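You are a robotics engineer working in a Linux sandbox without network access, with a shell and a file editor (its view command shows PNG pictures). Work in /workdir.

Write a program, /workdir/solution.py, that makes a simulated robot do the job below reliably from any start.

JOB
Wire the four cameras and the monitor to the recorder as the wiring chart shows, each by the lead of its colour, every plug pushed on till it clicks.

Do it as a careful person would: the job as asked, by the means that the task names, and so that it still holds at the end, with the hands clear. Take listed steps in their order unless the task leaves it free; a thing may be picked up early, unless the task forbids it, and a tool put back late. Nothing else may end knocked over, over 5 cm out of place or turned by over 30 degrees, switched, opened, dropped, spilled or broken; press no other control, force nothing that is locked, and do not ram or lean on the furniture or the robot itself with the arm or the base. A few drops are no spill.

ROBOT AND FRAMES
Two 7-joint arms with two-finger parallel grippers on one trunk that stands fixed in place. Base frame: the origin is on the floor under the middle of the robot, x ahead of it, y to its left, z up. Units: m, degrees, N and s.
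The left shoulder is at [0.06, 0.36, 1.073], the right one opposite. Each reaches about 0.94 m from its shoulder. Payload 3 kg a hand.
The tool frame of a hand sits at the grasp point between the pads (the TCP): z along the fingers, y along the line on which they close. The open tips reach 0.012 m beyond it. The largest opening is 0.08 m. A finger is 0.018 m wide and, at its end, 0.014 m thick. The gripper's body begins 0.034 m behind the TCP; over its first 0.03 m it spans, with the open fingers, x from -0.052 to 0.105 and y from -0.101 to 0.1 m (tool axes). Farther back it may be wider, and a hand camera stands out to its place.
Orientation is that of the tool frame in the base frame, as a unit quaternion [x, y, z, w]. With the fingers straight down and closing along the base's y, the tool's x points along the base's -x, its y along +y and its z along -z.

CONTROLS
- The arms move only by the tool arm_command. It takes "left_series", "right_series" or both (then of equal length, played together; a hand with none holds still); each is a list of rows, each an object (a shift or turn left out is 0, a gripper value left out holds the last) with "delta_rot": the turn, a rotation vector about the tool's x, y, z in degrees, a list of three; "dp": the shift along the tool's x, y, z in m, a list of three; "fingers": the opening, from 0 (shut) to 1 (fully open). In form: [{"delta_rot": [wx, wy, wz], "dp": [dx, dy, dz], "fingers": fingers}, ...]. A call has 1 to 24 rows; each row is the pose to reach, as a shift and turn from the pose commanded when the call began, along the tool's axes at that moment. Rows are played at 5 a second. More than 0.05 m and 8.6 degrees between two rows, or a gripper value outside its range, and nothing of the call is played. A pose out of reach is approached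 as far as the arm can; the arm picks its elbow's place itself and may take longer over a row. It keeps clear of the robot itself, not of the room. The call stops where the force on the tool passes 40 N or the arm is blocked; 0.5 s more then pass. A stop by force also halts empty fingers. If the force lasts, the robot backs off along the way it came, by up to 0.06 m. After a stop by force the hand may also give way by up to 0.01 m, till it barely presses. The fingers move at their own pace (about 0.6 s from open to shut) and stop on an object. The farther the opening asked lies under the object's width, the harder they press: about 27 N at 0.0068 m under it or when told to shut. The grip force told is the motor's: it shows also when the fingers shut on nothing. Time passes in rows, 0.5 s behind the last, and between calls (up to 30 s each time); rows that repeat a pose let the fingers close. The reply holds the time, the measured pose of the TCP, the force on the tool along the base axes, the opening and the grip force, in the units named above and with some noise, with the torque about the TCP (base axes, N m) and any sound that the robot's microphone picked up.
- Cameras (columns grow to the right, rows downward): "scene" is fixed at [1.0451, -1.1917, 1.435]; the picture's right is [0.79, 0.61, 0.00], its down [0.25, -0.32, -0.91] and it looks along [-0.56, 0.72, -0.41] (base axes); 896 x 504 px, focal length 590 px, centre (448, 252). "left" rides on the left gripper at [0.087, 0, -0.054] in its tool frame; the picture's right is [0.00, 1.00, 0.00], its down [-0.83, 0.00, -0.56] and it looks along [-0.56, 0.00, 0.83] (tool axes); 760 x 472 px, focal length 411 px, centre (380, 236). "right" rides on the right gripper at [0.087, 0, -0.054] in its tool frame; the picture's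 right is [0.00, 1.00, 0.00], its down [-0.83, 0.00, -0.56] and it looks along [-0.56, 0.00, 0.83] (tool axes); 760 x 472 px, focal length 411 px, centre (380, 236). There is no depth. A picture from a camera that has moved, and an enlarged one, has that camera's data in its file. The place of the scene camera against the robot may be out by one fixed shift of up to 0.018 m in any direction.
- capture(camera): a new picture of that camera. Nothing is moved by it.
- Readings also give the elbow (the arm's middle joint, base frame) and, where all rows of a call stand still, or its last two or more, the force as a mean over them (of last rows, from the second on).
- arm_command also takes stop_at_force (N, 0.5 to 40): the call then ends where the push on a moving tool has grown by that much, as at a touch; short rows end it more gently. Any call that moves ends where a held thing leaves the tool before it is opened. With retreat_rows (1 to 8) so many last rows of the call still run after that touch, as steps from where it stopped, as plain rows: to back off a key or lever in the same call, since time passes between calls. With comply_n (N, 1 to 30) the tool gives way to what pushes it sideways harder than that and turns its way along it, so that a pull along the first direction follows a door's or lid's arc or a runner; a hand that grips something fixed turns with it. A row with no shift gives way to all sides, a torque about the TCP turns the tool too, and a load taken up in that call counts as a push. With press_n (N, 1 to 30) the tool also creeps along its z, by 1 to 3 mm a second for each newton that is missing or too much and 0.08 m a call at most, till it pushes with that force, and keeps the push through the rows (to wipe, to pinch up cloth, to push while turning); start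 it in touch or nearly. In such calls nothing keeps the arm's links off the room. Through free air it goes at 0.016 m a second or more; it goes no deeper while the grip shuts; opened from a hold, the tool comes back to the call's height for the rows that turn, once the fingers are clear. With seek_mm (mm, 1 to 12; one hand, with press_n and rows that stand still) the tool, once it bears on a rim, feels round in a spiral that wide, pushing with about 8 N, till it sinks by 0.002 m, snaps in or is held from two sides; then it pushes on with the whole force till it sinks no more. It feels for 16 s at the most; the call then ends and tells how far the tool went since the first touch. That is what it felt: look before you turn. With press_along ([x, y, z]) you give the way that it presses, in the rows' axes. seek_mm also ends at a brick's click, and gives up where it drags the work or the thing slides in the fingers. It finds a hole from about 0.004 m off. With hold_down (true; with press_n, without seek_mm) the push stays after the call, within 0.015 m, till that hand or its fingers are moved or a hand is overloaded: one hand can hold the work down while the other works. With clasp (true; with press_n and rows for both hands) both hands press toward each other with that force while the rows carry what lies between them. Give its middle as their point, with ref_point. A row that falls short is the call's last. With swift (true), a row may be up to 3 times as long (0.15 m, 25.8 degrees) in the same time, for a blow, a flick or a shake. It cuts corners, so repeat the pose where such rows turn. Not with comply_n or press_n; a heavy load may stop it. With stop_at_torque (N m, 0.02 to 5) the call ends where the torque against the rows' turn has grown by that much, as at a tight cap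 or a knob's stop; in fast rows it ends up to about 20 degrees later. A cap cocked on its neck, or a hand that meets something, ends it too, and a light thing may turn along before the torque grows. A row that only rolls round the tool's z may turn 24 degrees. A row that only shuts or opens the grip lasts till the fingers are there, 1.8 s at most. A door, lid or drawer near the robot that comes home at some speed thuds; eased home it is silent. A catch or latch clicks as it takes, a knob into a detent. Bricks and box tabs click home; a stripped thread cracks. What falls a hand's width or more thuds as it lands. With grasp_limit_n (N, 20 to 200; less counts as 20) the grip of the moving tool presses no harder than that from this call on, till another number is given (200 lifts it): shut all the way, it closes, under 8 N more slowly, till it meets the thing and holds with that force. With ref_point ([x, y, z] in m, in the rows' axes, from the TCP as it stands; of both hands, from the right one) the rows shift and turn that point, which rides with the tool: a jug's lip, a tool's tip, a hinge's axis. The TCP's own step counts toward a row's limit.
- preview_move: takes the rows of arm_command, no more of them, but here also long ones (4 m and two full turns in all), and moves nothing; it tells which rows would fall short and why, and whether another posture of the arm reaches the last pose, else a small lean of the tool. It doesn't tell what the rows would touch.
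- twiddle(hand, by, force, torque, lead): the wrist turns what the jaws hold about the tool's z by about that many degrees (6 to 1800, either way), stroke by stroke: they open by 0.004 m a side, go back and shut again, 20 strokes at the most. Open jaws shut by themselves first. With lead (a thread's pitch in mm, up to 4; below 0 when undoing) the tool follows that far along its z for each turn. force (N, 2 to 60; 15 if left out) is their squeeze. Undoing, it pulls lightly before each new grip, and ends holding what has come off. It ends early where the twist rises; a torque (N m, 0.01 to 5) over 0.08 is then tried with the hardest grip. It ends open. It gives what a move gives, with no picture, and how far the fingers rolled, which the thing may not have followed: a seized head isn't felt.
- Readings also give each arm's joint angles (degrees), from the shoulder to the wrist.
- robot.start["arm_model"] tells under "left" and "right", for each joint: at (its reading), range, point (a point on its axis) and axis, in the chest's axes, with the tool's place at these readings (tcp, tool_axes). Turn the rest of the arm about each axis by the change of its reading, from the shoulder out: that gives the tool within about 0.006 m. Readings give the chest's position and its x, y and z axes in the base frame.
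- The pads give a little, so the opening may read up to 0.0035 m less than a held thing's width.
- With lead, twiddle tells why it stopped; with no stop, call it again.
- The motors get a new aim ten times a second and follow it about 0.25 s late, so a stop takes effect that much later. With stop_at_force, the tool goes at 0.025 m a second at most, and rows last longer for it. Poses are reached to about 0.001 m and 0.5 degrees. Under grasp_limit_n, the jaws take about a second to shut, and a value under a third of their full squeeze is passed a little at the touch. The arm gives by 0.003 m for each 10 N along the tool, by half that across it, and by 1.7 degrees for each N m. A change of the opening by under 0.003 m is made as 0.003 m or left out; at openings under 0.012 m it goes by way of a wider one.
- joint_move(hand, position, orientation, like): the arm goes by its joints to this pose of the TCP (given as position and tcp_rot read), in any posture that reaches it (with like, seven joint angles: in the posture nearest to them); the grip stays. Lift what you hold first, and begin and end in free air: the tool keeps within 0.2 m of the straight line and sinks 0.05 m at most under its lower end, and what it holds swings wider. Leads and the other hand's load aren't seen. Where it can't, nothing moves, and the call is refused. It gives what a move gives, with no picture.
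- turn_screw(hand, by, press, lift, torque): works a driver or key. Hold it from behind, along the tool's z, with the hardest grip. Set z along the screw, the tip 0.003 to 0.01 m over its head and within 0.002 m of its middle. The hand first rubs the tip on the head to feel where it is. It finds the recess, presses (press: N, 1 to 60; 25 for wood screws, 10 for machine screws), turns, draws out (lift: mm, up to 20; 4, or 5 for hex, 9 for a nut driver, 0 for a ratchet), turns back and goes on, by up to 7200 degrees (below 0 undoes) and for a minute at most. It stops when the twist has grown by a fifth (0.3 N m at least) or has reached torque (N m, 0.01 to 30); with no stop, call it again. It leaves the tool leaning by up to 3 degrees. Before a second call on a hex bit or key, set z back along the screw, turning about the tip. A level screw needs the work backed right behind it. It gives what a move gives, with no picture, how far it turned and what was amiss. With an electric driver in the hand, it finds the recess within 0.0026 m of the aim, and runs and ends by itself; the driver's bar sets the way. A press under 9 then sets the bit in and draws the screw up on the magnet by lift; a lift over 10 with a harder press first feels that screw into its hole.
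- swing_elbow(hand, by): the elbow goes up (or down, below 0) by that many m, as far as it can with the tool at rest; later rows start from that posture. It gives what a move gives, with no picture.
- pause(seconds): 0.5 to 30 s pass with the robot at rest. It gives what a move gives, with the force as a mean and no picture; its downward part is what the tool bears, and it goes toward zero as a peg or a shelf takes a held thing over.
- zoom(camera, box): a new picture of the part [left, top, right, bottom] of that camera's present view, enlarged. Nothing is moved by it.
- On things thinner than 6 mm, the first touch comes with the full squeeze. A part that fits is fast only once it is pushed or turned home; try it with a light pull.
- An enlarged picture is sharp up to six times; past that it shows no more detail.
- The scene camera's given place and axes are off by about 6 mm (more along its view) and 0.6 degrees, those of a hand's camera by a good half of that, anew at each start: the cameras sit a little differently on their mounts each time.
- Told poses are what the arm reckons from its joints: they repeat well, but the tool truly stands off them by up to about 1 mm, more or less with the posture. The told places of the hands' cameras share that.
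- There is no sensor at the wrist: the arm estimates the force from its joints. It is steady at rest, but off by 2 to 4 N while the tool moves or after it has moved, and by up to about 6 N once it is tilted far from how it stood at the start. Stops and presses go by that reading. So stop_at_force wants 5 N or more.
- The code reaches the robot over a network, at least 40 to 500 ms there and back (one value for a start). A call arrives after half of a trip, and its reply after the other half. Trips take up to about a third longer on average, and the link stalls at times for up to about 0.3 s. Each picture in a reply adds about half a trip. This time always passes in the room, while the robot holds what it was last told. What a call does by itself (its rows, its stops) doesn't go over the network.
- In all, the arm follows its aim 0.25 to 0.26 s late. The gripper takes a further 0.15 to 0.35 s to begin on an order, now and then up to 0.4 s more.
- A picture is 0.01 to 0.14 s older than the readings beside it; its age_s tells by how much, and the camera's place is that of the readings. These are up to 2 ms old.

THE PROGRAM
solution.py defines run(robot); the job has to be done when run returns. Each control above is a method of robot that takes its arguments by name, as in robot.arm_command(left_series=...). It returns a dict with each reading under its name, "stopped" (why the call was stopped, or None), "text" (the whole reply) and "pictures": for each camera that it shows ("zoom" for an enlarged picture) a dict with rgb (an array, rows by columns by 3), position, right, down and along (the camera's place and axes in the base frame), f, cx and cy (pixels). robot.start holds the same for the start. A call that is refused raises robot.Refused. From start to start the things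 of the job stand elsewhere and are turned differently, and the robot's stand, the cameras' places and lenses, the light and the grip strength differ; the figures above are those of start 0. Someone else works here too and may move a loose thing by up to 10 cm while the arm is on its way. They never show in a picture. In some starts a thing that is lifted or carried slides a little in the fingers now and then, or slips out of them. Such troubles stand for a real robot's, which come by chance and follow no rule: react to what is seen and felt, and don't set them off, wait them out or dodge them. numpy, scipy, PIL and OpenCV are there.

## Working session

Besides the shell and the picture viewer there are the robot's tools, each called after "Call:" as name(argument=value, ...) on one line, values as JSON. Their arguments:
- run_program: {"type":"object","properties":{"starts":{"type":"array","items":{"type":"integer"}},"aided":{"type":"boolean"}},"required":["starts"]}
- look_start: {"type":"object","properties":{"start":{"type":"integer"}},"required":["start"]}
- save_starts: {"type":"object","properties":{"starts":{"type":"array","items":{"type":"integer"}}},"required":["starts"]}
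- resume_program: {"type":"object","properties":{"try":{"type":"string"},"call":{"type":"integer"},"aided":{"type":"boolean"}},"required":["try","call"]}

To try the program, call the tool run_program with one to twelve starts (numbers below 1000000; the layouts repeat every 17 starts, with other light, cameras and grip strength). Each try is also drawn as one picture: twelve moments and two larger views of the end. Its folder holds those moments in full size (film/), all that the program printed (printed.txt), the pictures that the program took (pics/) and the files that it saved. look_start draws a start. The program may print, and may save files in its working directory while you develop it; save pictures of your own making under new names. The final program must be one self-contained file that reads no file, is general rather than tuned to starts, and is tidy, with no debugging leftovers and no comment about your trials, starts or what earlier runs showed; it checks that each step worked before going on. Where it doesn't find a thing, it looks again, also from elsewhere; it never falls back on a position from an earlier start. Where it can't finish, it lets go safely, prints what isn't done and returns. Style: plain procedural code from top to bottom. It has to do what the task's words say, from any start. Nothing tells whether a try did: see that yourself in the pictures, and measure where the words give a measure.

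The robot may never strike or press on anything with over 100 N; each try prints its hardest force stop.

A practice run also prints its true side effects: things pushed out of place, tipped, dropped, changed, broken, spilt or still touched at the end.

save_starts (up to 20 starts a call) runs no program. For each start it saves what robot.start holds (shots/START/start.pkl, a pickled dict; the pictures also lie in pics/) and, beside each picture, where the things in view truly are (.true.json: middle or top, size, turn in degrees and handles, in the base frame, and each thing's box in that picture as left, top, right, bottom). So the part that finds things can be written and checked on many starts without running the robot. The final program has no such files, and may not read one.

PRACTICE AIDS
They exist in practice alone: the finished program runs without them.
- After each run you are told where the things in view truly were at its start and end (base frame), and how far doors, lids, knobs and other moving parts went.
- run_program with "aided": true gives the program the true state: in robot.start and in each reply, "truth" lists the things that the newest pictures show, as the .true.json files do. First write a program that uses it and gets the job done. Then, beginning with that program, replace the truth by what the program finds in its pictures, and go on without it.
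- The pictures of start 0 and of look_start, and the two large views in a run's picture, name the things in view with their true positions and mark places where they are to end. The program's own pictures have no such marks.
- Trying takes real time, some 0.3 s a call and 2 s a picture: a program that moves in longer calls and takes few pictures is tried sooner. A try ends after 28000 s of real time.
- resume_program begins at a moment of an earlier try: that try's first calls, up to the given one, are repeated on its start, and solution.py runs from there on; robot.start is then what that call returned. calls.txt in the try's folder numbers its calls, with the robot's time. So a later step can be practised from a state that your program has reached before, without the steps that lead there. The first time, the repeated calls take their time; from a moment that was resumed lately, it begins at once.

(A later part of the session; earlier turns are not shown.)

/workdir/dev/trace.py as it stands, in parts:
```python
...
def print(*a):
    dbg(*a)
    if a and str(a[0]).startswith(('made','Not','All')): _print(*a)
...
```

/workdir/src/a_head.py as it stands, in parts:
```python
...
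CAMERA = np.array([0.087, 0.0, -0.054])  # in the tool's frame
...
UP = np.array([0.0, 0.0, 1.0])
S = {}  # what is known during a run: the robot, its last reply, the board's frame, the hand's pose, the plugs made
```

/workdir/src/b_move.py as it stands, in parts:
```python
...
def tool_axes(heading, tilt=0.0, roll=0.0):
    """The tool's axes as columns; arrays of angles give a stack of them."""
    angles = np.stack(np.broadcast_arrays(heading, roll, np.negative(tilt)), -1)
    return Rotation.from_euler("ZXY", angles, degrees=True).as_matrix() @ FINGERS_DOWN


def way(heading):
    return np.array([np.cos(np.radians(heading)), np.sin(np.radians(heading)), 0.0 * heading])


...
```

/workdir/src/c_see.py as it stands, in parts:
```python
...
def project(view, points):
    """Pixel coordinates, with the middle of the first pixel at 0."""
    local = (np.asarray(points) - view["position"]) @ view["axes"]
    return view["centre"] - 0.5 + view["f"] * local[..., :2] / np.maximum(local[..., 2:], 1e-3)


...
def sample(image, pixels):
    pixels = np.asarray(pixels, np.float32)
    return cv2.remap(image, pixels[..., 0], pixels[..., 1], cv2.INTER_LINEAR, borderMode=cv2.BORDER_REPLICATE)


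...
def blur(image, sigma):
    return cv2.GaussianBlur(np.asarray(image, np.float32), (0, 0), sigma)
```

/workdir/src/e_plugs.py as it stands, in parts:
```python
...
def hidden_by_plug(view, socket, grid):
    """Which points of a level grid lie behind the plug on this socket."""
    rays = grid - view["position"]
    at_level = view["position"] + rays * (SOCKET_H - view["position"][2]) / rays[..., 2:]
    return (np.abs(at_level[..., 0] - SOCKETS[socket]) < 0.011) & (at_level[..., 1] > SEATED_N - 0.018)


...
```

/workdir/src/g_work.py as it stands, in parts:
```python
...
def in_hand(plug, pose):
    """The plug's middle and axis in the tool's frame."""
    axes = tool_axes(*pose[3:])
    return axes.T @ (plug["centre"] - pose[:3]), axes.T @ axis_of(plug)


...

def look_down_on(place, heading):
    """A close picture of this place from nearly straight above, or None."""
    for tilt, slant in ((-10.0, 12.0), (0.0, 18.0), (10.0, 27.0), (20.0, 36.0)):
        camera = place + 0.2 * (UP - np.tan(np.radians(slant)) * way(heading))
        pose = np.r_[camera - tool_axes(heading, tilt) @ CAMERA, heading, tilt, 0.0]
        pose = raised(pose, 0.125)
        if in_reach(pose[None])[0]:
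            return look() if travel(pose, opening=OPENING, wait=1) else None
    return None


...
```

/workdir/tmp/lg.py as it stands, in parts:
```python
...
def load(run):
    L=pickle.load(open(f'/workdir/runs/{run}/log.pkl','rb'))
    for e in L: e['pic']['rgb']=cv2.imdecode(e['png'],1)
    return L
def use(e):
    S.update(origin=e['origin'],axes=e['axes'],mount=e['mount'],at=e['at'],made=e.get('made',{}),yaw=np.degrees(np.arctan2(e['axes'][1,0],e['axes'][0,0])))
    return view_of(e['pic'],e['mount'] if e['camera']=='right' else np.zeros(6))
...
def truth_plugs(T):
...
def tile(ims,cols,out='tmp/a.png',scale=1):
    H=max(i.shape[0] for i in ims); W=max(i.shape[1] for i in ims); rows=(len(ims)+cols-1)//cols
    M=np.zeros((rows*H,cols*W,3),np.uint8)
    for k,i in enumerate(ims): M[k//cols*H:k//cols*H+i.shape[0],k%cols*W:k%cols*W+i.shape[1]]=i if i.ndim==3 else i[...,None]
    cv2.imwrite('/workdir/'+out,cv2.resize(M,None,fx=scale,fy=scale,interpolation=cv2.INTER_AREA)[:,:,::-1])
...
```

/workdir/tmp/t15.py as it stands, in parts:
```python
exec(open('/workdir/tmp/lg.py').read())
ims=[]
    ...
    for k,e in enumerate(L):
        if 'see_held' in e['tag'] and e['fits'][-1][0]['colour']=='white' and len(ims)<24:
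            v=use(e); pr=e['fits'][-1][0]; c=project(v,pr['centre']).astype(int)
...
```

View /workdir/tmp/a.png

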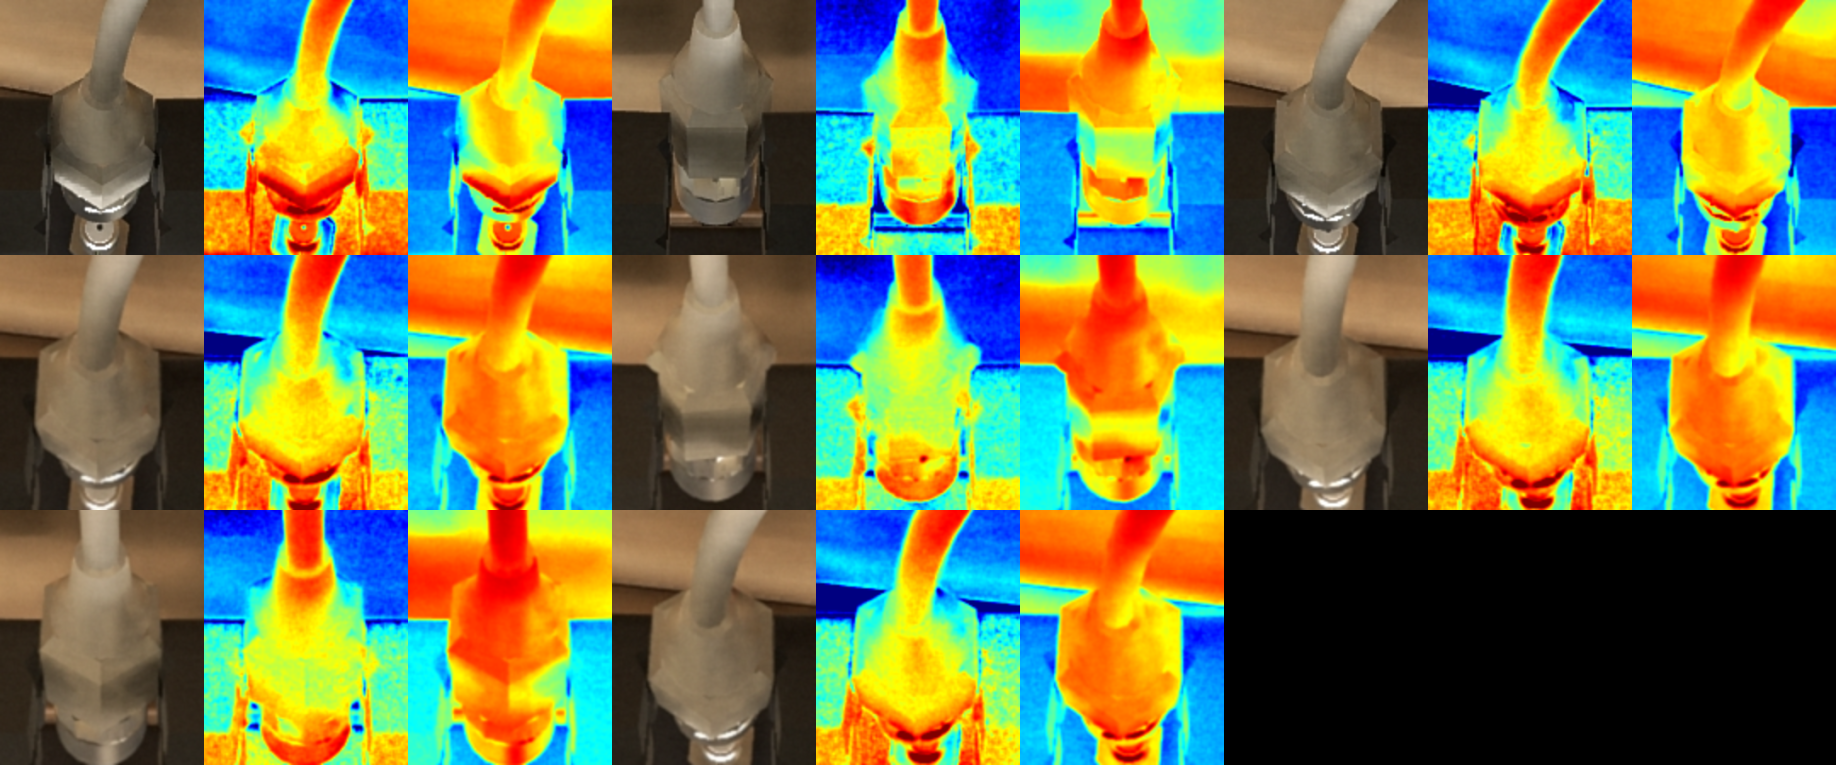

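```bash
cd /workdir && cat > tmp/t16.py <<'E'
exec(open('/workdir/tmp/lg.py').read())
import time
G=dict(rear=-0.0105,front=0.007,R=0.00924,boot=-0.026,rb=0.003,tip=0.025,rs=0.007,rb2=0.0045,b2=-0.017)
def edges(G,roll=0):
    # segments (along, side, up)
    def arc(along,r,angles): 
        a=np.radians(angles); return np.c_[np.full(len(a),along),r*np.sin(a),r*np.cos(a)]
    lines=[]
    def seg(p,q,n,lo=0.1,hi=0.9): 
        t=np.linspace(lo,hi,n+1)[:,None]; lines.append(p+(q-p)*t)
    for s in (1,-1):
        rear=arc(G['rear'],G['R'],s*np.array([0,60,120,180])); front=arc(G['front'],G['R'],s*np.array([0,60]))
        seg(rear[0],rear[1],8); seg(rear[2],rear[3],6,0.05,0.45); seg(front[0],front[1],8); seg(rear[1],rear[2],3,0.6,0.95)
        seg(arc(G['boot'],G['rb'],[90*s])[0],arc(G['b2'],G['rb2'],[90*s])[0],4,0,0.6)
    lines.append(arc(G['boot'],G['rb'],np.arange(-90,91,22.5)))
    lines.append(arc(G['tip'],G['rs'],np.arange(-60,61,10)))
    return np.vstack([l[:-1] for l in lines]),np.vstack([l[1:] for l in lines])
def prep(v):
    log=np.log(blur(v['rgb'],0.9)+12)
    gx,gy=[cv2.Sobel(log,cv2.CV_32F,*d,ksize=3)/8 for d in ((1,0),(0,1))]
    xx,xy,yy=(gx*gx).mean(2),(gx*gy).mean(2),(gy*gy).mean(2)
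    m=np.sqrt(xx+yy); w=m/(m+0.015)/(xx+yy+1e-9)
    return np.dstack([blur((xx-yy)*w,0.7),blur(2*xy*w,0.7)])
def score(v,F,pose,X,E):
    # X: (...,4) x,y,z,tilt in tool
    ax=tool_axes(*pose[3:]); t=np.radians(X[:,3]); o=np.zeros(len(X))
    B=np.stack([np.c_[-np.cos(t),o,np.sin(t)],np.c_[o,o+1,o],np.c_[-np.sin(t),o,-np.cos(t)]],1)
    p,q=[project(v,pose[:3]+(X[:,None,:3]+e@B)@ax.T) for e in E]
    d=q-p; a=2*np.arctan2(d[...,1],d[...,0]); f=np.concatenate([sample(F,m) for m in np.array_split((p+q)/2,1+len(X)//20000)])
    return -(f[...,0]*np.cos(a)+f[...,1]*np.sin(a)).mean(1),p,q
D=[]
for run in sys.argv[1:]:
    L=load(run)
    for k,e in enumerate(L):
        if 'see_held' in e['tag']:
            v=use(e); pr=e['fits'][-1][0]; pose=e['at']; c,a=in_hand(pr,pose)
            T=min([x for x in truth_plugs(e['truth']) if x[0]==pr['colour']],key=lambda x:np.linalg.norm(x[1]-pose[:3]))
            D.append((run[-2:]+':%d'%k,v,prep(v),pose,np.r_[c,np.degrees(np.arctan2(a[2],-a[0]))],np.r_[tool_axes(*pose[3:]).T@(T[1]-pose[:3]),pose[4]+T[3]-90],pr['colour']))
def fit(d,G,wide=True):
    name,v,F,pose,x0,tr,col=d; E=edges(G)
    x=x0.copy()
    for span,step in (((8,1,8,16),(2,1,0.5,4)),((2,.6,1,4),(0.5,0.3,0.25,1))):
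        X=x+np.stack(np.meshgrid(*[np.arange(-s,s+1e-6,t) for s,t in zip(span,step)]),-1).reshape(-1,4)*[.001,.001,.001,1]
        s=score(v,F,pose,X,E)[0]; pen=(((X-x0)/[0.004,0.001,0.004,8])**2).sum(1)*0.01
        x=X[(s-pen).argmax()]; best=s[(s-pen).argmax()]
    return x,best
if __name__=='__main__':
  ims=[]
  for d in D:
    t=time.time(); x,s=fit(d,G); name,v,F,pose,x0,tr,col=d
    print(name,col[0],'prior',np.round(x0*[1e3,1e3,1e3,1],1),'fit',np.round(x*[1e3,1e3,1e3,1],1),'truth',np.round(tr*[1e3,1e3,1e3,1],1),round(s,2),round(time.time()-t,1))
    _,p,q=score(v,F,pose,x[None],edges(G)); c=project(v,pose[:3]+tool_axes(*pose[3:])@x0[:3]).astype(int)
    im=cv2.resize(cv2.copyMakeBorder(v['rgb'],0,100,0,0,0)[c[1]-75:c[1]+75,c[0]-60:c[0]+60],None,fx=2,fy=2,interpolation=cv2.INTER_CUBIC)
    for a in (p[0]+q[0])/2: cv2.circle(im,tuple(np.round((a-[c[0]-60,c[1]-75]+0.5)*2-0.5).astype(int)),1,(0,255,255),-1)
    ims.append(im)
  tile(ims[:24],8)
E
python tmp/t16.py 007_start24 007_start23
```

```text
24:12 g prior [-2.4  0.3 10.4  9.9] fit [-5.4  0.3 16.9  9.9] truth [-2.8  0.7 13.9  9. ] 0.35 0.2
24:16 g prior [-2.9  0.2  7.5  9.7] fit [-9.4  0.5 13.   5.7] truth [-2.5  0.6  7.8 11. ] 0.55 0.2
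24:22 b prior [-1.8 -0.2  7.8 10. ] fit [-7.3  0.1 12.3  6. ] truth [-2.3  0.5  8.8 12. ] 0.55 0.2
24:29 b prior [-1.9 -0.1  7.  10.1] fit [-6.9 -0.1 11.5  7.1] truth [-1.9  0.1  7.7 10. ] 0.47 0.2
24:33 w prior [-5.4  0.4 10.  21.2] fit [-6.9  0.4 13.5 22.2] truth [-4.3  0.9 10.4 21. ] 0.59 0.1
24:39 w prior [-1.8 -1.  10.4  9.9] fit [ 0.2 -0.7 15.9  9.9] truth [ 1.1 -0.4 15.2 10. ] 0.4 0.1
24:45 r prior [-2.   0.2  7.3 10.2] fit [-6.   0.2 11.6  7.2] truth [-1.6  0.8  8.7 11. ] 0.56 0.1
24:49 r prior [ 1.6 -0.8  6.5  9.9] fit [-2.9 -0.4 11.   6.9] truth [ 2.7 -0.8  6.9 11. ] 0.6 0.1
24:53 w prior [-2.4 -0.2  9.2 20.5] fit [-5.9 -0.2 12.7 21.5] truth [-1.5 -0.   8.4 21. ] 0.52 0.1
24:57 y prior [ 0.1 -0.1 16.9 10.1] fit [-1.4 -0.4 18.6 16.1] truth [-0.5  0.4 16.6  6.3] 0.39 0.1
24:61 y prior [-1.9 -0.1  9.1 10. ] fit [-6.9 -0.4 12.6  7. ] truth [-1.5  0.3  8.6 11. ] 0.54 0.1
23:18 g prior [-1.   0.8 10.2  9.9] fit [-6.   0.1 14.9 11.9] truth [-1.   0.6 10.9 10. ] 0.63 0.1
23:24 g prior [-1.6 -0.3  7.1  9.9] fit [-8.6 -0.6 13.1 10.9] truth [-1.7  0.4  8.1 10. ] 0.54 0.1
23:28 b prior [-1.9 -0.   7.9 14. ] fit [-5.4 -0.3 13.7 15. ] truth [-0.7 -0.1  9.6 14. ] 0.65 0.1
23:29 b prior [-5.8  0.2 10.4 12.8] fit [-10.8  -0.1  13.9  16.8] truth [-3.   0.3  9.5  9.3] 0.68 0.1
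23:33 b prior [-5.4 -0.6  9.3 17.8] fit [-10.9  -0.9  14.3  17.8] truth [-3.1 -0.4  9.9 17. ] 0.64 0.1
23:37 y prior [-2.4 -1.   7.4  9.9] fit [-7.9 -1.7 11.9  8.9] truth [-1.  -1.2  8.  11. ] 0.6 0.1
23:41 y prior [-1.4  0.6 10.9 10. ] fit [-8.9 -0.1 16.4 11. ] truth [-1.7  0.2 11.  10. ] 0.67 0.1
23:45 w prior [-0.9  1.2 10.1 21. ] fit [-4.4  0.6 12.8 21. ] truth [ 0.5  0.7  9.1 21. ] 0.5 0.1
23:49 w prior [-2.   1.  10.6 10.1] fit [-4.5  0.3 14.6 11.1] truth [-1.2  0.9 14.   9. ] 0.35 0.1
23:53 r prior [-2.4 -0.6  7.  10.1] fit [-5.4 -0.9 11.2 13.1] truth [-1.7 -0.1  8.1 11. ] 0.5 0.2
23:57 r prior [-1.6 -0.3  7.3 10. ] fit [-6.1 -0.9 11.3 10. ] truth [-1.  -0.2  8.  11. ] 0.6 0.1
23:61 w prior [-2.2 -0.2 10.  21. ] fit [-3.7 -0.5 10.8 21. ] truth [-1.8 -0.1  9.  21. ] 0.46 0.1
23:65 w prior [-1.3 -0.  10.3  9.7] fit [-1.3 -0.  11.6  9.7] truth [ 0.6  0.2 11.7 10. ] 0.45 0.1
23:69 w prior [-1.7 -0.1  9.6 20.9] fit [-4.7 -0.4 11.6 20.9] truth [-0.5 -0.1  8.5 21. ] 0.49 0.1
23:73 w prior [-1.7 -0.2  9.9 10.1] fit [-1.2 -0.9 12.4 13.1] truth [ 1.1 -0.6 10.5 13. ] 0.4 0.1
23:77 w prior [2.6 0.7 6.5 9.7] fit [-0.4  0.4 10.3 12.7] truth [ 5.   0.9  6.9 11. ] 0.36 0.1
23:81 w prior [-1.6 -0.4  9.8 21.1] fit [-4.6 -0.7 12.8 21.1] truth [-0.1  0.   9.4 21. ] 0.51 0.1
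23:88 w prior [-2.4 -0.3 11.1 10.1] fit [-2.4 -0.9 12.6 10.1] truth [ 0.6  0.2 11.7  9. ] 0.49 0.2
23:92 w prior [-2.6 -0.4  7.3  9.6] fit [-4.6 -0.7 10.  14.6] truth [0.2 0.2 6.7 8. ] 0.38 0.1
```

View /workdir/tmp/a.png

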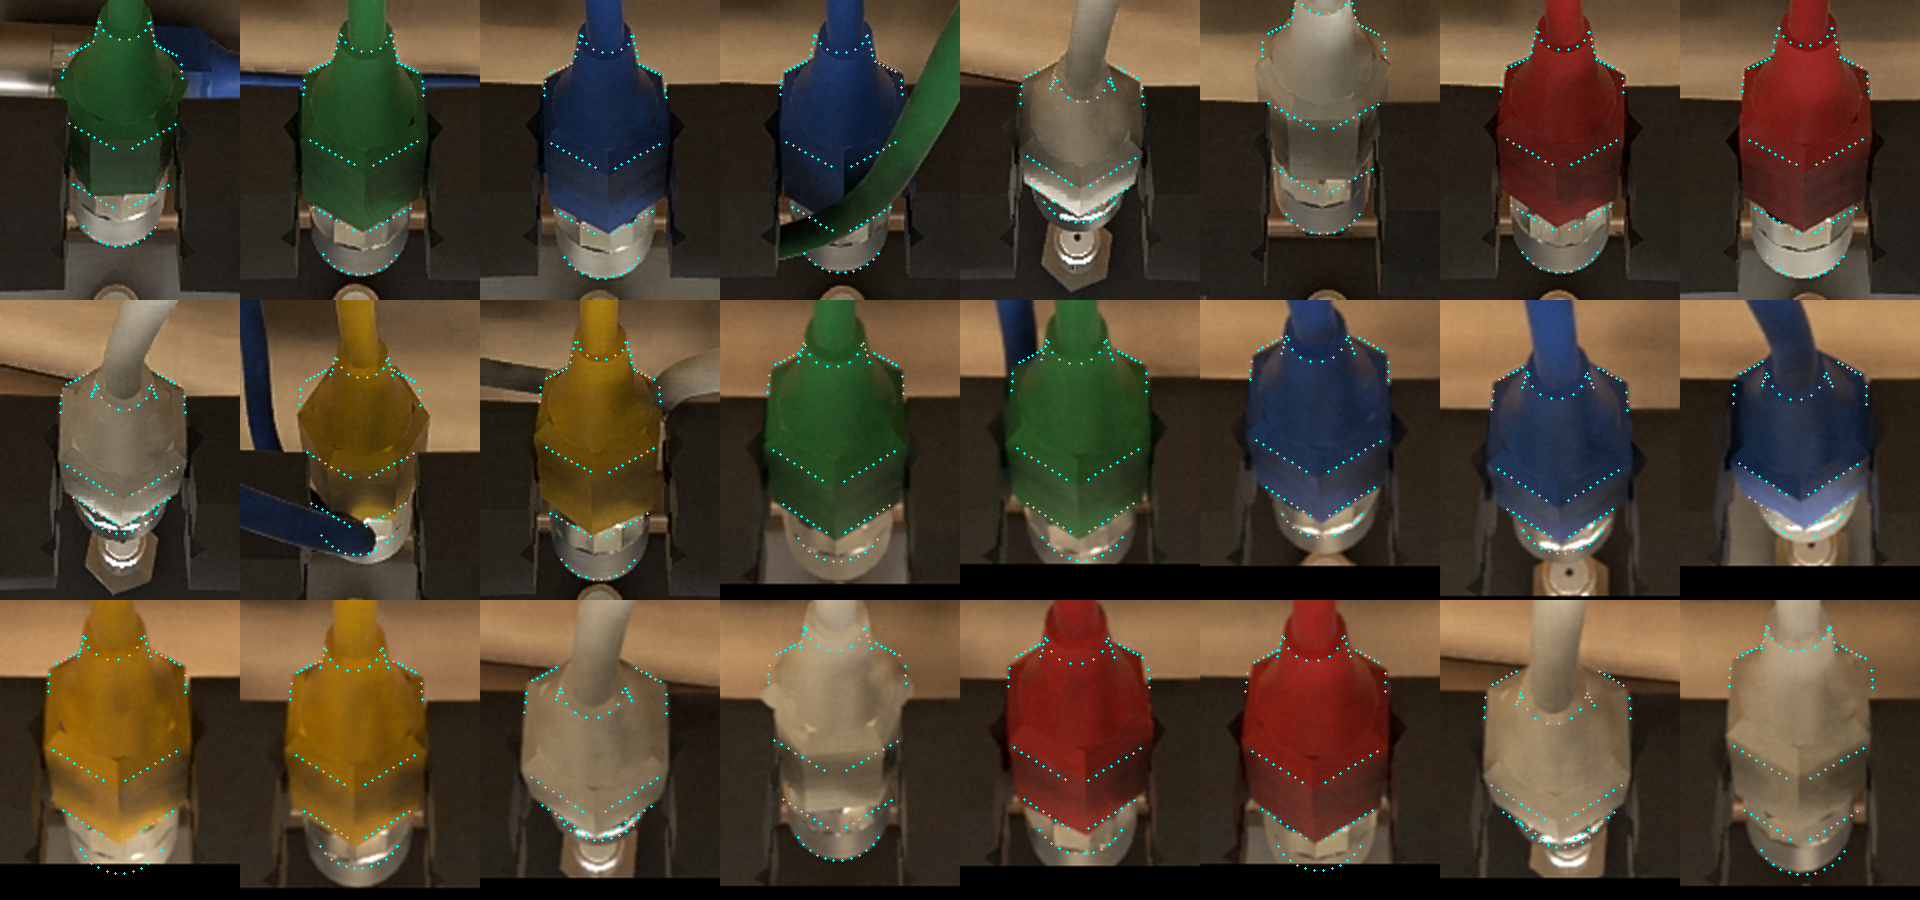

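```bash
cd /workdir && cat > tmp/t17.py <<'E'
import sys; sys.argv=['x','007_start24','007_start23']
__name__='lib'
exec(open('/workdir/tmp/t16.py').read())
good=[d for d in D if d[0] not in('24:12','24:39','24:57','23:49','23:29')]
off=np.stack(np.meshgrid([0],np.arange(-0.9,1,0.3),np.arange(-1.5,1.6,0.25),[-2,-1,0,1,2]),-1).reshape(-1,4)*[.001,.001,.001,1]
pen=((off/[1,0.001,0.001,2])**2).sum(1)*0.01
def tot(G):
    E=edges(G); return np.mean([(score(d[1],d[2],d[3],d[5]+off,E)[0]-pen).max() for d in good])
best=tot(G); print(best)
for it in range(4):
    for k in G:
        for st in ((0.001,-0.001,0.0003,-0.0003) if k not in('R','rb','rs','rb2') else (0.0003,-0.0003,0.0001,-0.0001)):
            while True:
                H=dict(G); H[k]+=st; s=tot(H)
                if s>best+1e-4: G,best=H,s
                else: break
    print(it,round(best,3),{k:round(v*1000,1) for k,v in G.items()})
for d in D:
    x,s=fit(d,G); print(d[0],d[6][0],'fit-truth',np.round((x-d[5])*[1e3,1e3,1e3,1],1),'prior-truth',np.round((d[4]-d[5])*[1e3,1e3,1e3,1],1),round(s,2))
E
time python tmp/t17.py
```

```text
0.3974109359956873
0 0.528 {'rear': -8.2, 'front': 8.0, 'R': 8.8, 'boot': -24.3, 'rb': 2.9, 'tip': 20.7, 'rs': 7.3, 'rb2': 3.8, 'b2': -18.0}
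1 0.538 {'rear': -8.5, 'front': 8.0, 'R': 8.7, 'boot': -24.3, 'rb': 3.0, 'tip': 20.0, 'rs': 7.4, 'rb2': 3.7, 'b2': -18.0}
2 0.54 {'rear': -8.5, 'front': 8.3, 'R': 8.7, 'boot': -24.3, 'rb': 3.0, 'tip': 19.7, 'rs': 7.5, 'rb2': 3.7, 'b2': -18.0}
3 0.541 {'rear': -8.5, 'front': 8.3, 'R': 8.7, 'boot': -24.3, 'rb': 3.0, 'tip': 19.4, 'rs': 7.5, 'rb2': 3.7, 'b2': -18.0}
24:12 g fit-truth [ 3.  -0.4 -1.  -2.1] prior-truth [ 0.5 -0.4 -3.5  0.9] 0.3
24:16 g fit-truth [-0.4 -0.1  1.6 -1.3] prior-truth [-0.4 -0.4 -0.4 -1.3] 0.6
24:22 b fit-truth [-0.5 -0.6  1.7 -2. ] prior-truth [ 0.5 -0.6 -1.  -2. ] 0.57
24:29 b fit-truth [0.4 0.2 1.3 1.1] prior-truth [-0.1 -0.1 -0.7  0.1] 0.47
24:33 w fit-truth [ 1.3 -0.8  0.4  0.2] prior-truth [-1.2 -0.5 -0.4  0.2] 0.64
24:39 w fit-truth [ 2.1 -0.3  0.5  2.9] prior-truth [-2.9 -0.6 -4.8 -0.1] 0.36
24:45 r fit-truth [ 0.1 -0.6  1.1 -0.8] prior-truth [-0.4 -0.6 -1.4 -0.8] 0.67
24:49 r fit-truth [ 0.3  0.5  1.1 -0.1] prior-truth [-1.2 -0.1 -0.4 -1.1] 0.64
24:53 w fit-truth [ 2.2 -0.2  0.1  0.5] prior-truth [-0.8 -0.2  0.8 -0.5] 0.55
24:57 y fit-truth [ 0.1 -0.7  1.3  7.9] prior-truth [ 0.6 -0.4  0.3  3.9] 0.38
24:61 y fit-truth [-0.9 -0.8  2.3 -1. ] prior-truth [-0.4 -0.5  0.6 -1. ] 0.58
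23:18 g fit-truth [-0.6 -0.4  1.3  0.9] prior-truth [-0.1  0.3 -0.7 -0.1] 0.67
23:24 g fit-truth [ 0.1 -0.7  1.   0.9] prior-truth [ 0.1 -0.7 -1.  -0.1] 0.6
23:28 b fit-truth [-0.2 -0.2  1.4 -0. ] prior-truth [-1.2  0.1 -1.6 -0. ] 0.69
23:29 b fit-truth [-2.3 -0.4  1.2  7.4] prior-truth [-2.8 -0.1  0.9  3.4] 0.66
23:33 b fit-truth [-1.8 -0.5  1.1  1.8] prior-truth [-2.3 -0.2 -0.6  0.8] 0.66
23:37 y fit-truth [-0.4 -0.4  0.7 -0.1] prior-truth [-1.4  0.2 -0.6 -1.1] 0.65
23:41 y fit-truth [-1.2 -0.2  1.8  1. ] prior-truth [ 0.3  0.4 -0.2 -0. ] 0.7
23:45 w fit-truth [1.5 0.1 0.  1. ] prior-truth [-1.5  0.4  1.  -0. ] 0.51
23:49 w fit-truth [-3.8 -0.2  0.3  0.1] prior-truth [-0.8  0.2 -3.4  1.1] 0.32
23:53 r fit-truth [-0.2 -0.9  1.4 -0.9] prior-truth [-0.7 -0.6 -1.1 -0.9] 0.61
23:57 r fit-truth [-0.6 -0.3  1.1 -1. ] prior-truth [-0.6 -0.  -0.6 -1. ] 0.67
23:61 w fit-truth [ 1.5 -0.4  0.   0. ] prior-truth [-0.5 -0.1  1.   0. ] 0.5
23:65 w fit-truth [-0.9 -0.5 -0.8 -2.3] prior-truth [-1.9 -0.2 -1.3 -0.3] 0.44
23:69 w fit-truth [ 0.2 -0.3  0.6 -0.1] prior-truth [-1.3 -0.   1.1 -0.1] 0.51
23:73 w fit-truth [ 0.7 -0.3  0.6 -3.9] prior-truth [-2.8  0.4 -0.6 -2.9] 0.43
23:77 w fit-truth [-0.5 -0.5  0.6 -0.3] prior-truth [-2.5 -0.2 -0.4 -1.3] 0.42
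23:81 w fit-truth [ 1.  -0.7  0.1  0.1] prior-truth [-1.5 -0.4  0.4  0.1] 0.53
23:88 w fit-truth [-3.4 -0.7  1.  -1.9] prior-truth [-2.9 -0.4 -0.5  1.1] 0.41
23:92 w fit-truth [ 0.2 -0.6  0.8  4.6] prior-truth [-2.8 -0.6  0.5  1.6] 0.37
real	0m33.680s
user	0m32.880s
sys	0m1.099s
```

```bash
cd /workdir && cat > tmp/t18.py <<'E'
exec(open('/workdir/tmp/lg.py').read())
ims=[]
for run in ('007_start24','007_start23'):
    L=load(run); n=0
    for k,e in enumerate(L):
        if e['tag'].startswith('look_down_on') and n<8:
            v=use(e); 
            c0=v['position']+v['axes']@[0,0,0]
            T=truth_plugs(e['truth']); 
            tgt=v['position']+0.2*(np.tan(np.radians(12))*way(e['at'][3])-UP)
            c,p,a,t=min(T,key=lambda x:np.linalg.norm(x[1]-tgt))
            f=min([r for _,r,_ in e['fits'] if r['colour']==c],key=lambda r:np.linalg.norm(r['centre']-p))
            a=f['heading']
            s,t=np.meshgrid(np.arange(-0.04,0.03,0.00015),np.arange(0.015,-0.015,-0.00015))
            ctr=np.r_[p[:2],0.008]
            g=ctr+s[...,None]*way(a)+t[...,None]*way(a+90)
            im=cv2.remap(v['rgb'],*np.moveaxis(project(v,g).astype(np.float32),-1,0),cv2.INTER_CUBIC)
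            for x in range(-35,30,5): cv2.line(im,(int((x/1000+0.04)/0.00015),0),(int((x/1000+0.04)/0.00015),30 if x==0 else 12),(0,255,255),1)
            for y in range(-10,11,5): cv2.line(im,(0,int((0.015-y/1000)/0.00015)),(12,int((0.015-y/1000)/0.00015)),(0,255,255),1)
            d=f['centre']-p
            cv2.putText(im,f"{k} fit-truth {d@way(a)*1000:.1f} {d@way(a+90)*1000:.1f} h{p[2]*1000:.1f}",(3,190),0,0.45,(255,0,255),1)
            ims.append(im); n+=1
tile(ims,4)
E
python tmp/t18.py
```

```text
(no output)
```

View /workdir/tmp/a.png

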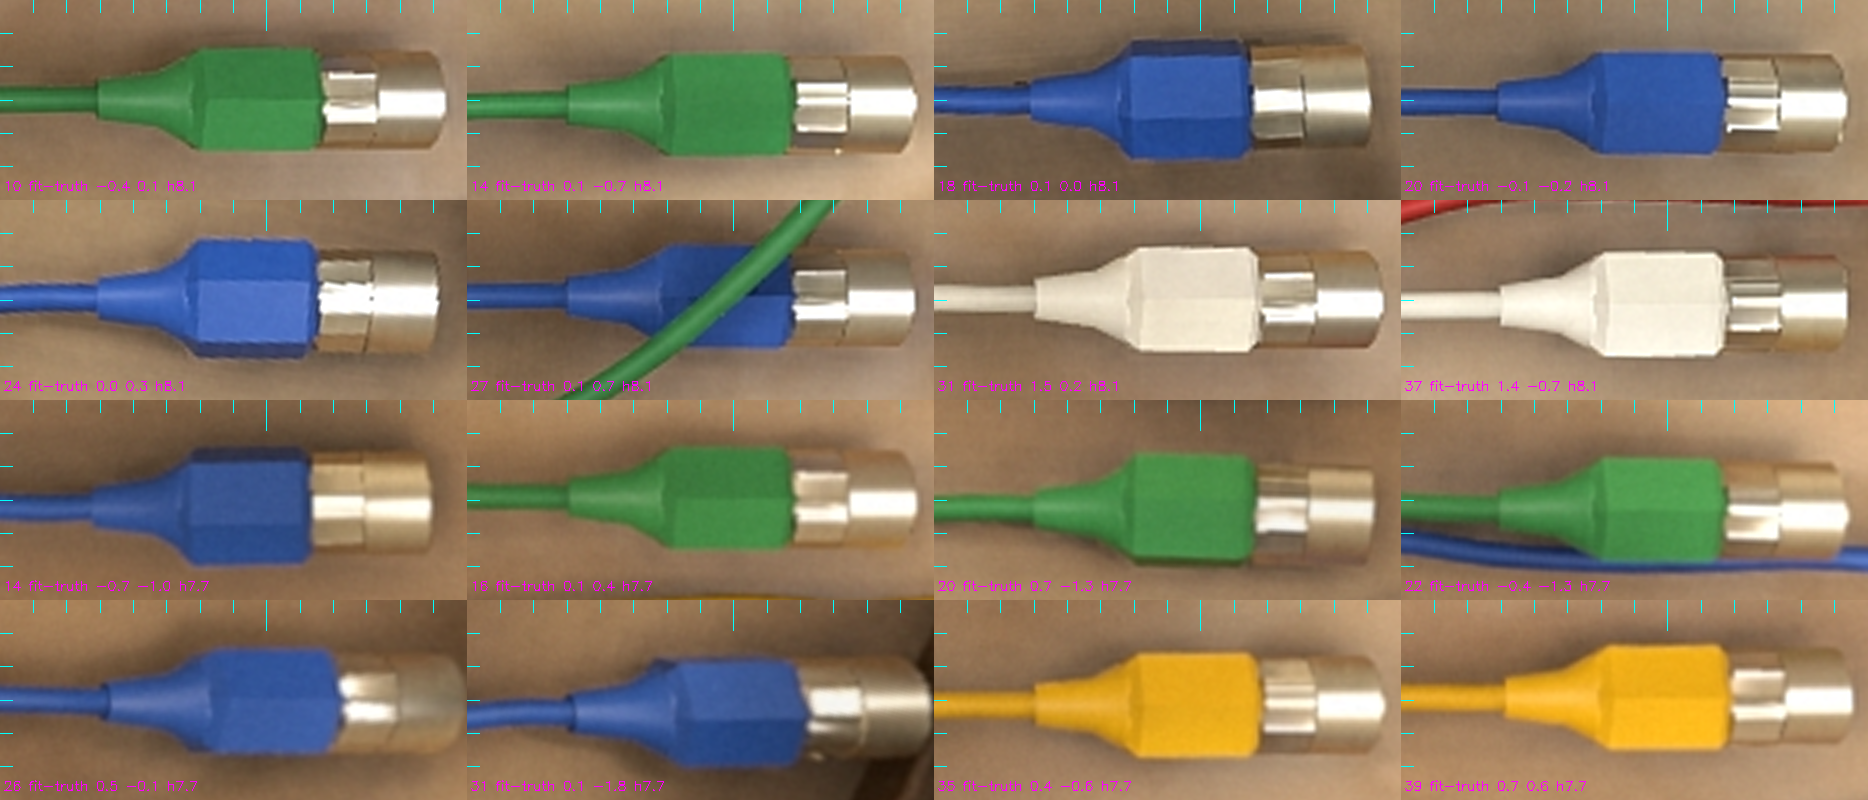

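```bash
cd /workdir && cat > tmp/t19.py <<'E'
exec(open('/workdir/tmp/lg.py').read())
import time
G=dict(rear=-0.0105,front=0.007,A=0.0075,boot=-0.0255,rb=0.003,tip=0.023,rs=0.0073,rb2=0.004,b2=-0.018)
def edges(G,turn):
    def ring(along,radius,angles):
        return np.c_[np.full(len(angles),along),radius*np.sin(np.radians(angles)),radius*np.cos(np.radians(angles))]
    rear,front=np.arange(-150.,151,7.5),np.arange(-60.,61,7.5)
    lines=[ring(G['rear'],G['A']/np.cos(np.radians((rear-turn)%60-30)),rear),ring(G['front'],G['A']/np.cos(np.radians((front-turn)%60-30)),front),
           ring(G['boot'],G['rb'],np.arange(-90.,91,22.5)),ring(G['tip'],G['rs'],np.arange(-60.,61,10))]
    lines+=[np.linspace([G['boot'],s*G['rb'],0],[G['b2'],s*G['rb2'],0],5) for s in (1,-1)]
    return np.vstack([l[:-1] for l in lines]),np.vstack([l[1:] for l in lines])
def prep(v):
    log=np.log(blur(v['rgb'],0.9)+12)
    gx,gy=[cv2.Sobel(log,cv2.CV_32F,*d,ksize=3)/8 for d in ((1,0),(0,1))]
    xx,xy,yy=(gx*gx).mean(2),(gx*gy).mean(2),(gy*gy).mean(2)
    m=np.sqrt(xx+yy); w=m/(m+0.015)/(xx+yy+1e-9)
    F=np.dstack([blur((xx-yy)*w,0.7),blur(2*xy*w,0.7)]); F[-2:]=0
    return F
def score(v,F,pose,X,E):
    ax=tool_axes(*pose[3:]); t=np.radians(X[:,3]); o=np.zeros(len(X))
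    B=np.stack([np.c_[-np.cos(t),o,np.sin(t)],np.c_[o,o+1,o],np.c_[-np.sin(t),o,-np.cos(t)]],1)
    p,q=[project(v,pose[:3]+(X[:,None,:3]+e@B)@ax.T) for e in E]
    d=q-p; a=2*np.arctan2(d[...,1],d[...,0]); f=sample(F,(p+q)/2)
    return -(f[...,0]*np.cos(a)+f[...,1]*np.sin(a)).mean(1),p,q
D=[]
for run in ('007_start24','007_start23'):
    L=load(run)
    for k,e in enumerate(L):
        if 'see_held' in e['tag']:
            v=use(e); pr=e['fits'][-1][0]
            # pose from the camera
            pic=e['pic']; told=np.stack([pic["right"],pic["down"],pic["along"]],1)
            a=np.arctan2(0.56,0.83); a=np.radians(34.0)
            C=np.array([[0,1,0],[-np.cos(a),0,-np.sin(a)],[-np.sin(a),0,np.cos(a)]]).T
            ax=S['axes'].T@told@C.T; pos=S['axes'].T@(pic['position']-S['origin'])-ax@CAMERA
            pose=e['at']; 
            c,a=in_hand(pr,pose)
            T=min([x for x in truth_plugs(e['truth']) if x[0]==pr['colour']],key=lambda x:np.linalg.norm(x[1]-pose[:3]))
            D.append((run[-2:]+':%d'%k,v,prep(v),pose,np.r_[c,np.degrees(np.arctan2(a[2],-a[0]))],np.r_[tool_axes(*pose[3:]).T@(T[1]-pose[:3]),pose[4]+T[3]-90],pr['colour']))
def fit(d,G,x0=None):
    name,v,F,pose,p0,tr,col=d; x0=p0 if x0 is None else x0; res=[]
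    for turn in (0,15,30,45):
        E=edges(G,turn); x=x0.copy()
        for span,step in (((6,0.7,8,16),(3,0.7,0.5,4)),((2,.6,1,4),(0.5,0.3,0.25,1))):
            X=x+np.stack(np.meshgrid(*[np.arange(-s,s+1e-6,t) for s,t in zip(span,step)]),-1).reshape(-1,4)*[.001,.001,.001,1]
            s=score(v,F,pose,X,E)[0]; s=s-(((X-x0)/[0.003,0.001,0.005,8])**2).sum(1)*0.01
            x=X[s.argmax()]
        res.append((s.max(),x,turn))
    return max(res,key=lambda r:r[0])
turns={d[0]:(30 if d[0] in('24:12','24:39','24:57','23:49') else 0) for d in D}
good=[d for d in D if d[0] not in('24:57','23:29')]
off=np.stack(np.meshgrid([0],np.arange(-0.9,1,0.3),np.arange(-0.75,0.8,0.25),[-1,0,1]),-1).reshape(-1,4)*[.001,.001,.001,1]
pen=((off/[1,0.001,0.001,2])**2).sum(1)*0.01
def tot(G):
    return np.mean([(score(d[1],d[2],d[3],d[5]+off+[0,0,ZB,0],edges(G,turns[d[0]]))[0]-pen).max() for d in good])
G0=dict(G)
for ZB in (0,0.0007,0.0014):
  G=dict(G0); best=tot(G)
  for it in range(3):
    for k in G:
        if k=='b2': continue
        for st in ((0.001,-0.001,0.0003,-0.0003) if k not in('A','rb','rs','rb2') else (0.0003,-0.0003,0.0001,-0.0001)):
            while True:
                H=dict(G); H[k]+=st; s=tot(H)
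                if s>best+1e-4: G,best=H,s
                else: break
  print(ZB,round(best,3),{k:round(v*1000,1) for k,v in G.items()})
  R=[fit(d,G) for d in D]; E=np.array([(r[1]-d[5])*[1e3,1e3,1e3,1] for r,d in zip(R,D)])
  print('  mean',E.mean(0).round(1),'sd',E.std(0).round(1),'z',E[:,2].round(1).tolist(),[r[2] for r in R],np.round([r[0] for r in R],2).tolist())
E
time python tmp/t19.py
```

```text
0 0.533 {'rear': -10.1, 'front': 5.3, 'A': 7.5, 'boot': -25.5, 'rb': 2.9, 'tip': 26.0, 'rs': 7.2, 'rb2': 3.8, 'b2': -18.0}
  mean [-0.6 -0.4  0.5  0.5] sd [1.1 0.3 0.7 2.7] z [2.5, 1.1, -0.0, 0.8, 0.9, -0.5, -1.1, 0.1, 0.6, 1.0, 1.3, 1.0, 1.0, 0.9, 0.2, 1.6, -0.1, 1.1, 0.8, 0.1, 0.1, 0.6, 0.0, -0.6, 0.1, 0.4, -0.6, 0.4, 0.5, 0.3] [30, 0, 0, 0, 0, 30, 0, 0, 0, 30, 0, 0, 0, 0, 0, 0, 0, 0, 0, 30, 0, 0, 0, 0, 0, 0, 0, 0, 0, 0] [0.6, 0.66, 0.63, 0.53, 0.58, 0.52, 0.66, 0.67, 0.57, 0.64, 0.59, 0.68, 0.56, 0.67, 0.66, 0.63, 0.64, 0.69, 0.53, 0.47, 0.53, 0.64, 0.51, 0.5, 0.51, 0.45, 0.45, 0.56, 0.5, 0.4]
0.0007 0.517 {'rear': -8.6, 'front': 8.0, 'A': 7.6, 'boot': -24.1, 'rb': 2.9, 'tip': 19.6, 'rs': 7.4, 'rb2': 3.7, 'b2': -18.0}
  mean [-0.5 -0.4  1.1  0.4] sd [1.1 0.3 0.9 3.5] z [3.5, 1.9, 1.2, 1.5, 1.1, 0.7, 1.1, 1.3, 1.1, 3.0, 2.3, 1.0, 1.3, 1.6, 0.4, 1.6, 1.4, 1.1, 0.5, -0.7, 1.4, 1.4, -0.2, -0.8, 0.6, 1.1, 0.6, 0.4, 1.5, 1.0] [30, 0, 0, 0, 0, 30, 0, 0, 0, 30, 0, 0, 0, 0, 0, 0, 0, 0, 0, 30, 0, 0, 0, 0, 0, 0, 0, 0, 0, 0] [0.53, 0.6, 0.53, 0.45, 0.58, 0.47, 0.62, 0.61, 0.57, 0.59, 0.53, 0.63, 0.6, 0.67, 0.67, 0.59, 0.64, 0.65, 0.55, 0.47, 0.55, 0.65, 0.54, 0.49, 0.52, 0.44, 0.45, 0.55, 0.44, 0.4]
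0.0014 0.519 {'rear': -7.5, 'front': 9.3, 'A': 7.7, 'boot': -23.5, 'rb': 3.0, 'tip': 19.8, 'rs': 7.7, 'rb2': 3.7, 'b2': -18.0}
  mean [-0.4 -0.4  1.6  0.5] sd [0.8 0.3 0.9 3.3] z [2.8, 2.6, 2.2, 1.8, 1.9, 2.2, 1.4, 2.1, 1.8, 3.5, 3.6, 2.8, 1.8, 2.1, 0.9, 1.4, 1.9, 1.6, 1.5, -0.4, 1.6, 1.4, 0.5, 0.2, 0.6, 1.4, 1.4, 0.4, 0.5, 0.5] [30, 0, 0, 0, 0, 30, 0, 0, 0, 30, 0, 0, 0, 0, 0, 0, 0, 0, 0, 30, 0, 0, 0, 0, 0, 0, 0, 0, 0, 0] [0.56, 0.61, 0.53, 0.44, 0.59, 0.48, 0.62, 0.61, 0.58, 0.59, 0.53, 0.62, 0.6, 0.66, 0.67, 0.58, 0.65, 0.64, 0.54, 0.48, 0.55, 0.65, 0.54, 0.49, 0.53, 0.42, 0.46, 0.56, 0.48, 0.41]
real	1m13.029s
user	1m6.071s
sys	0m8.169s
```

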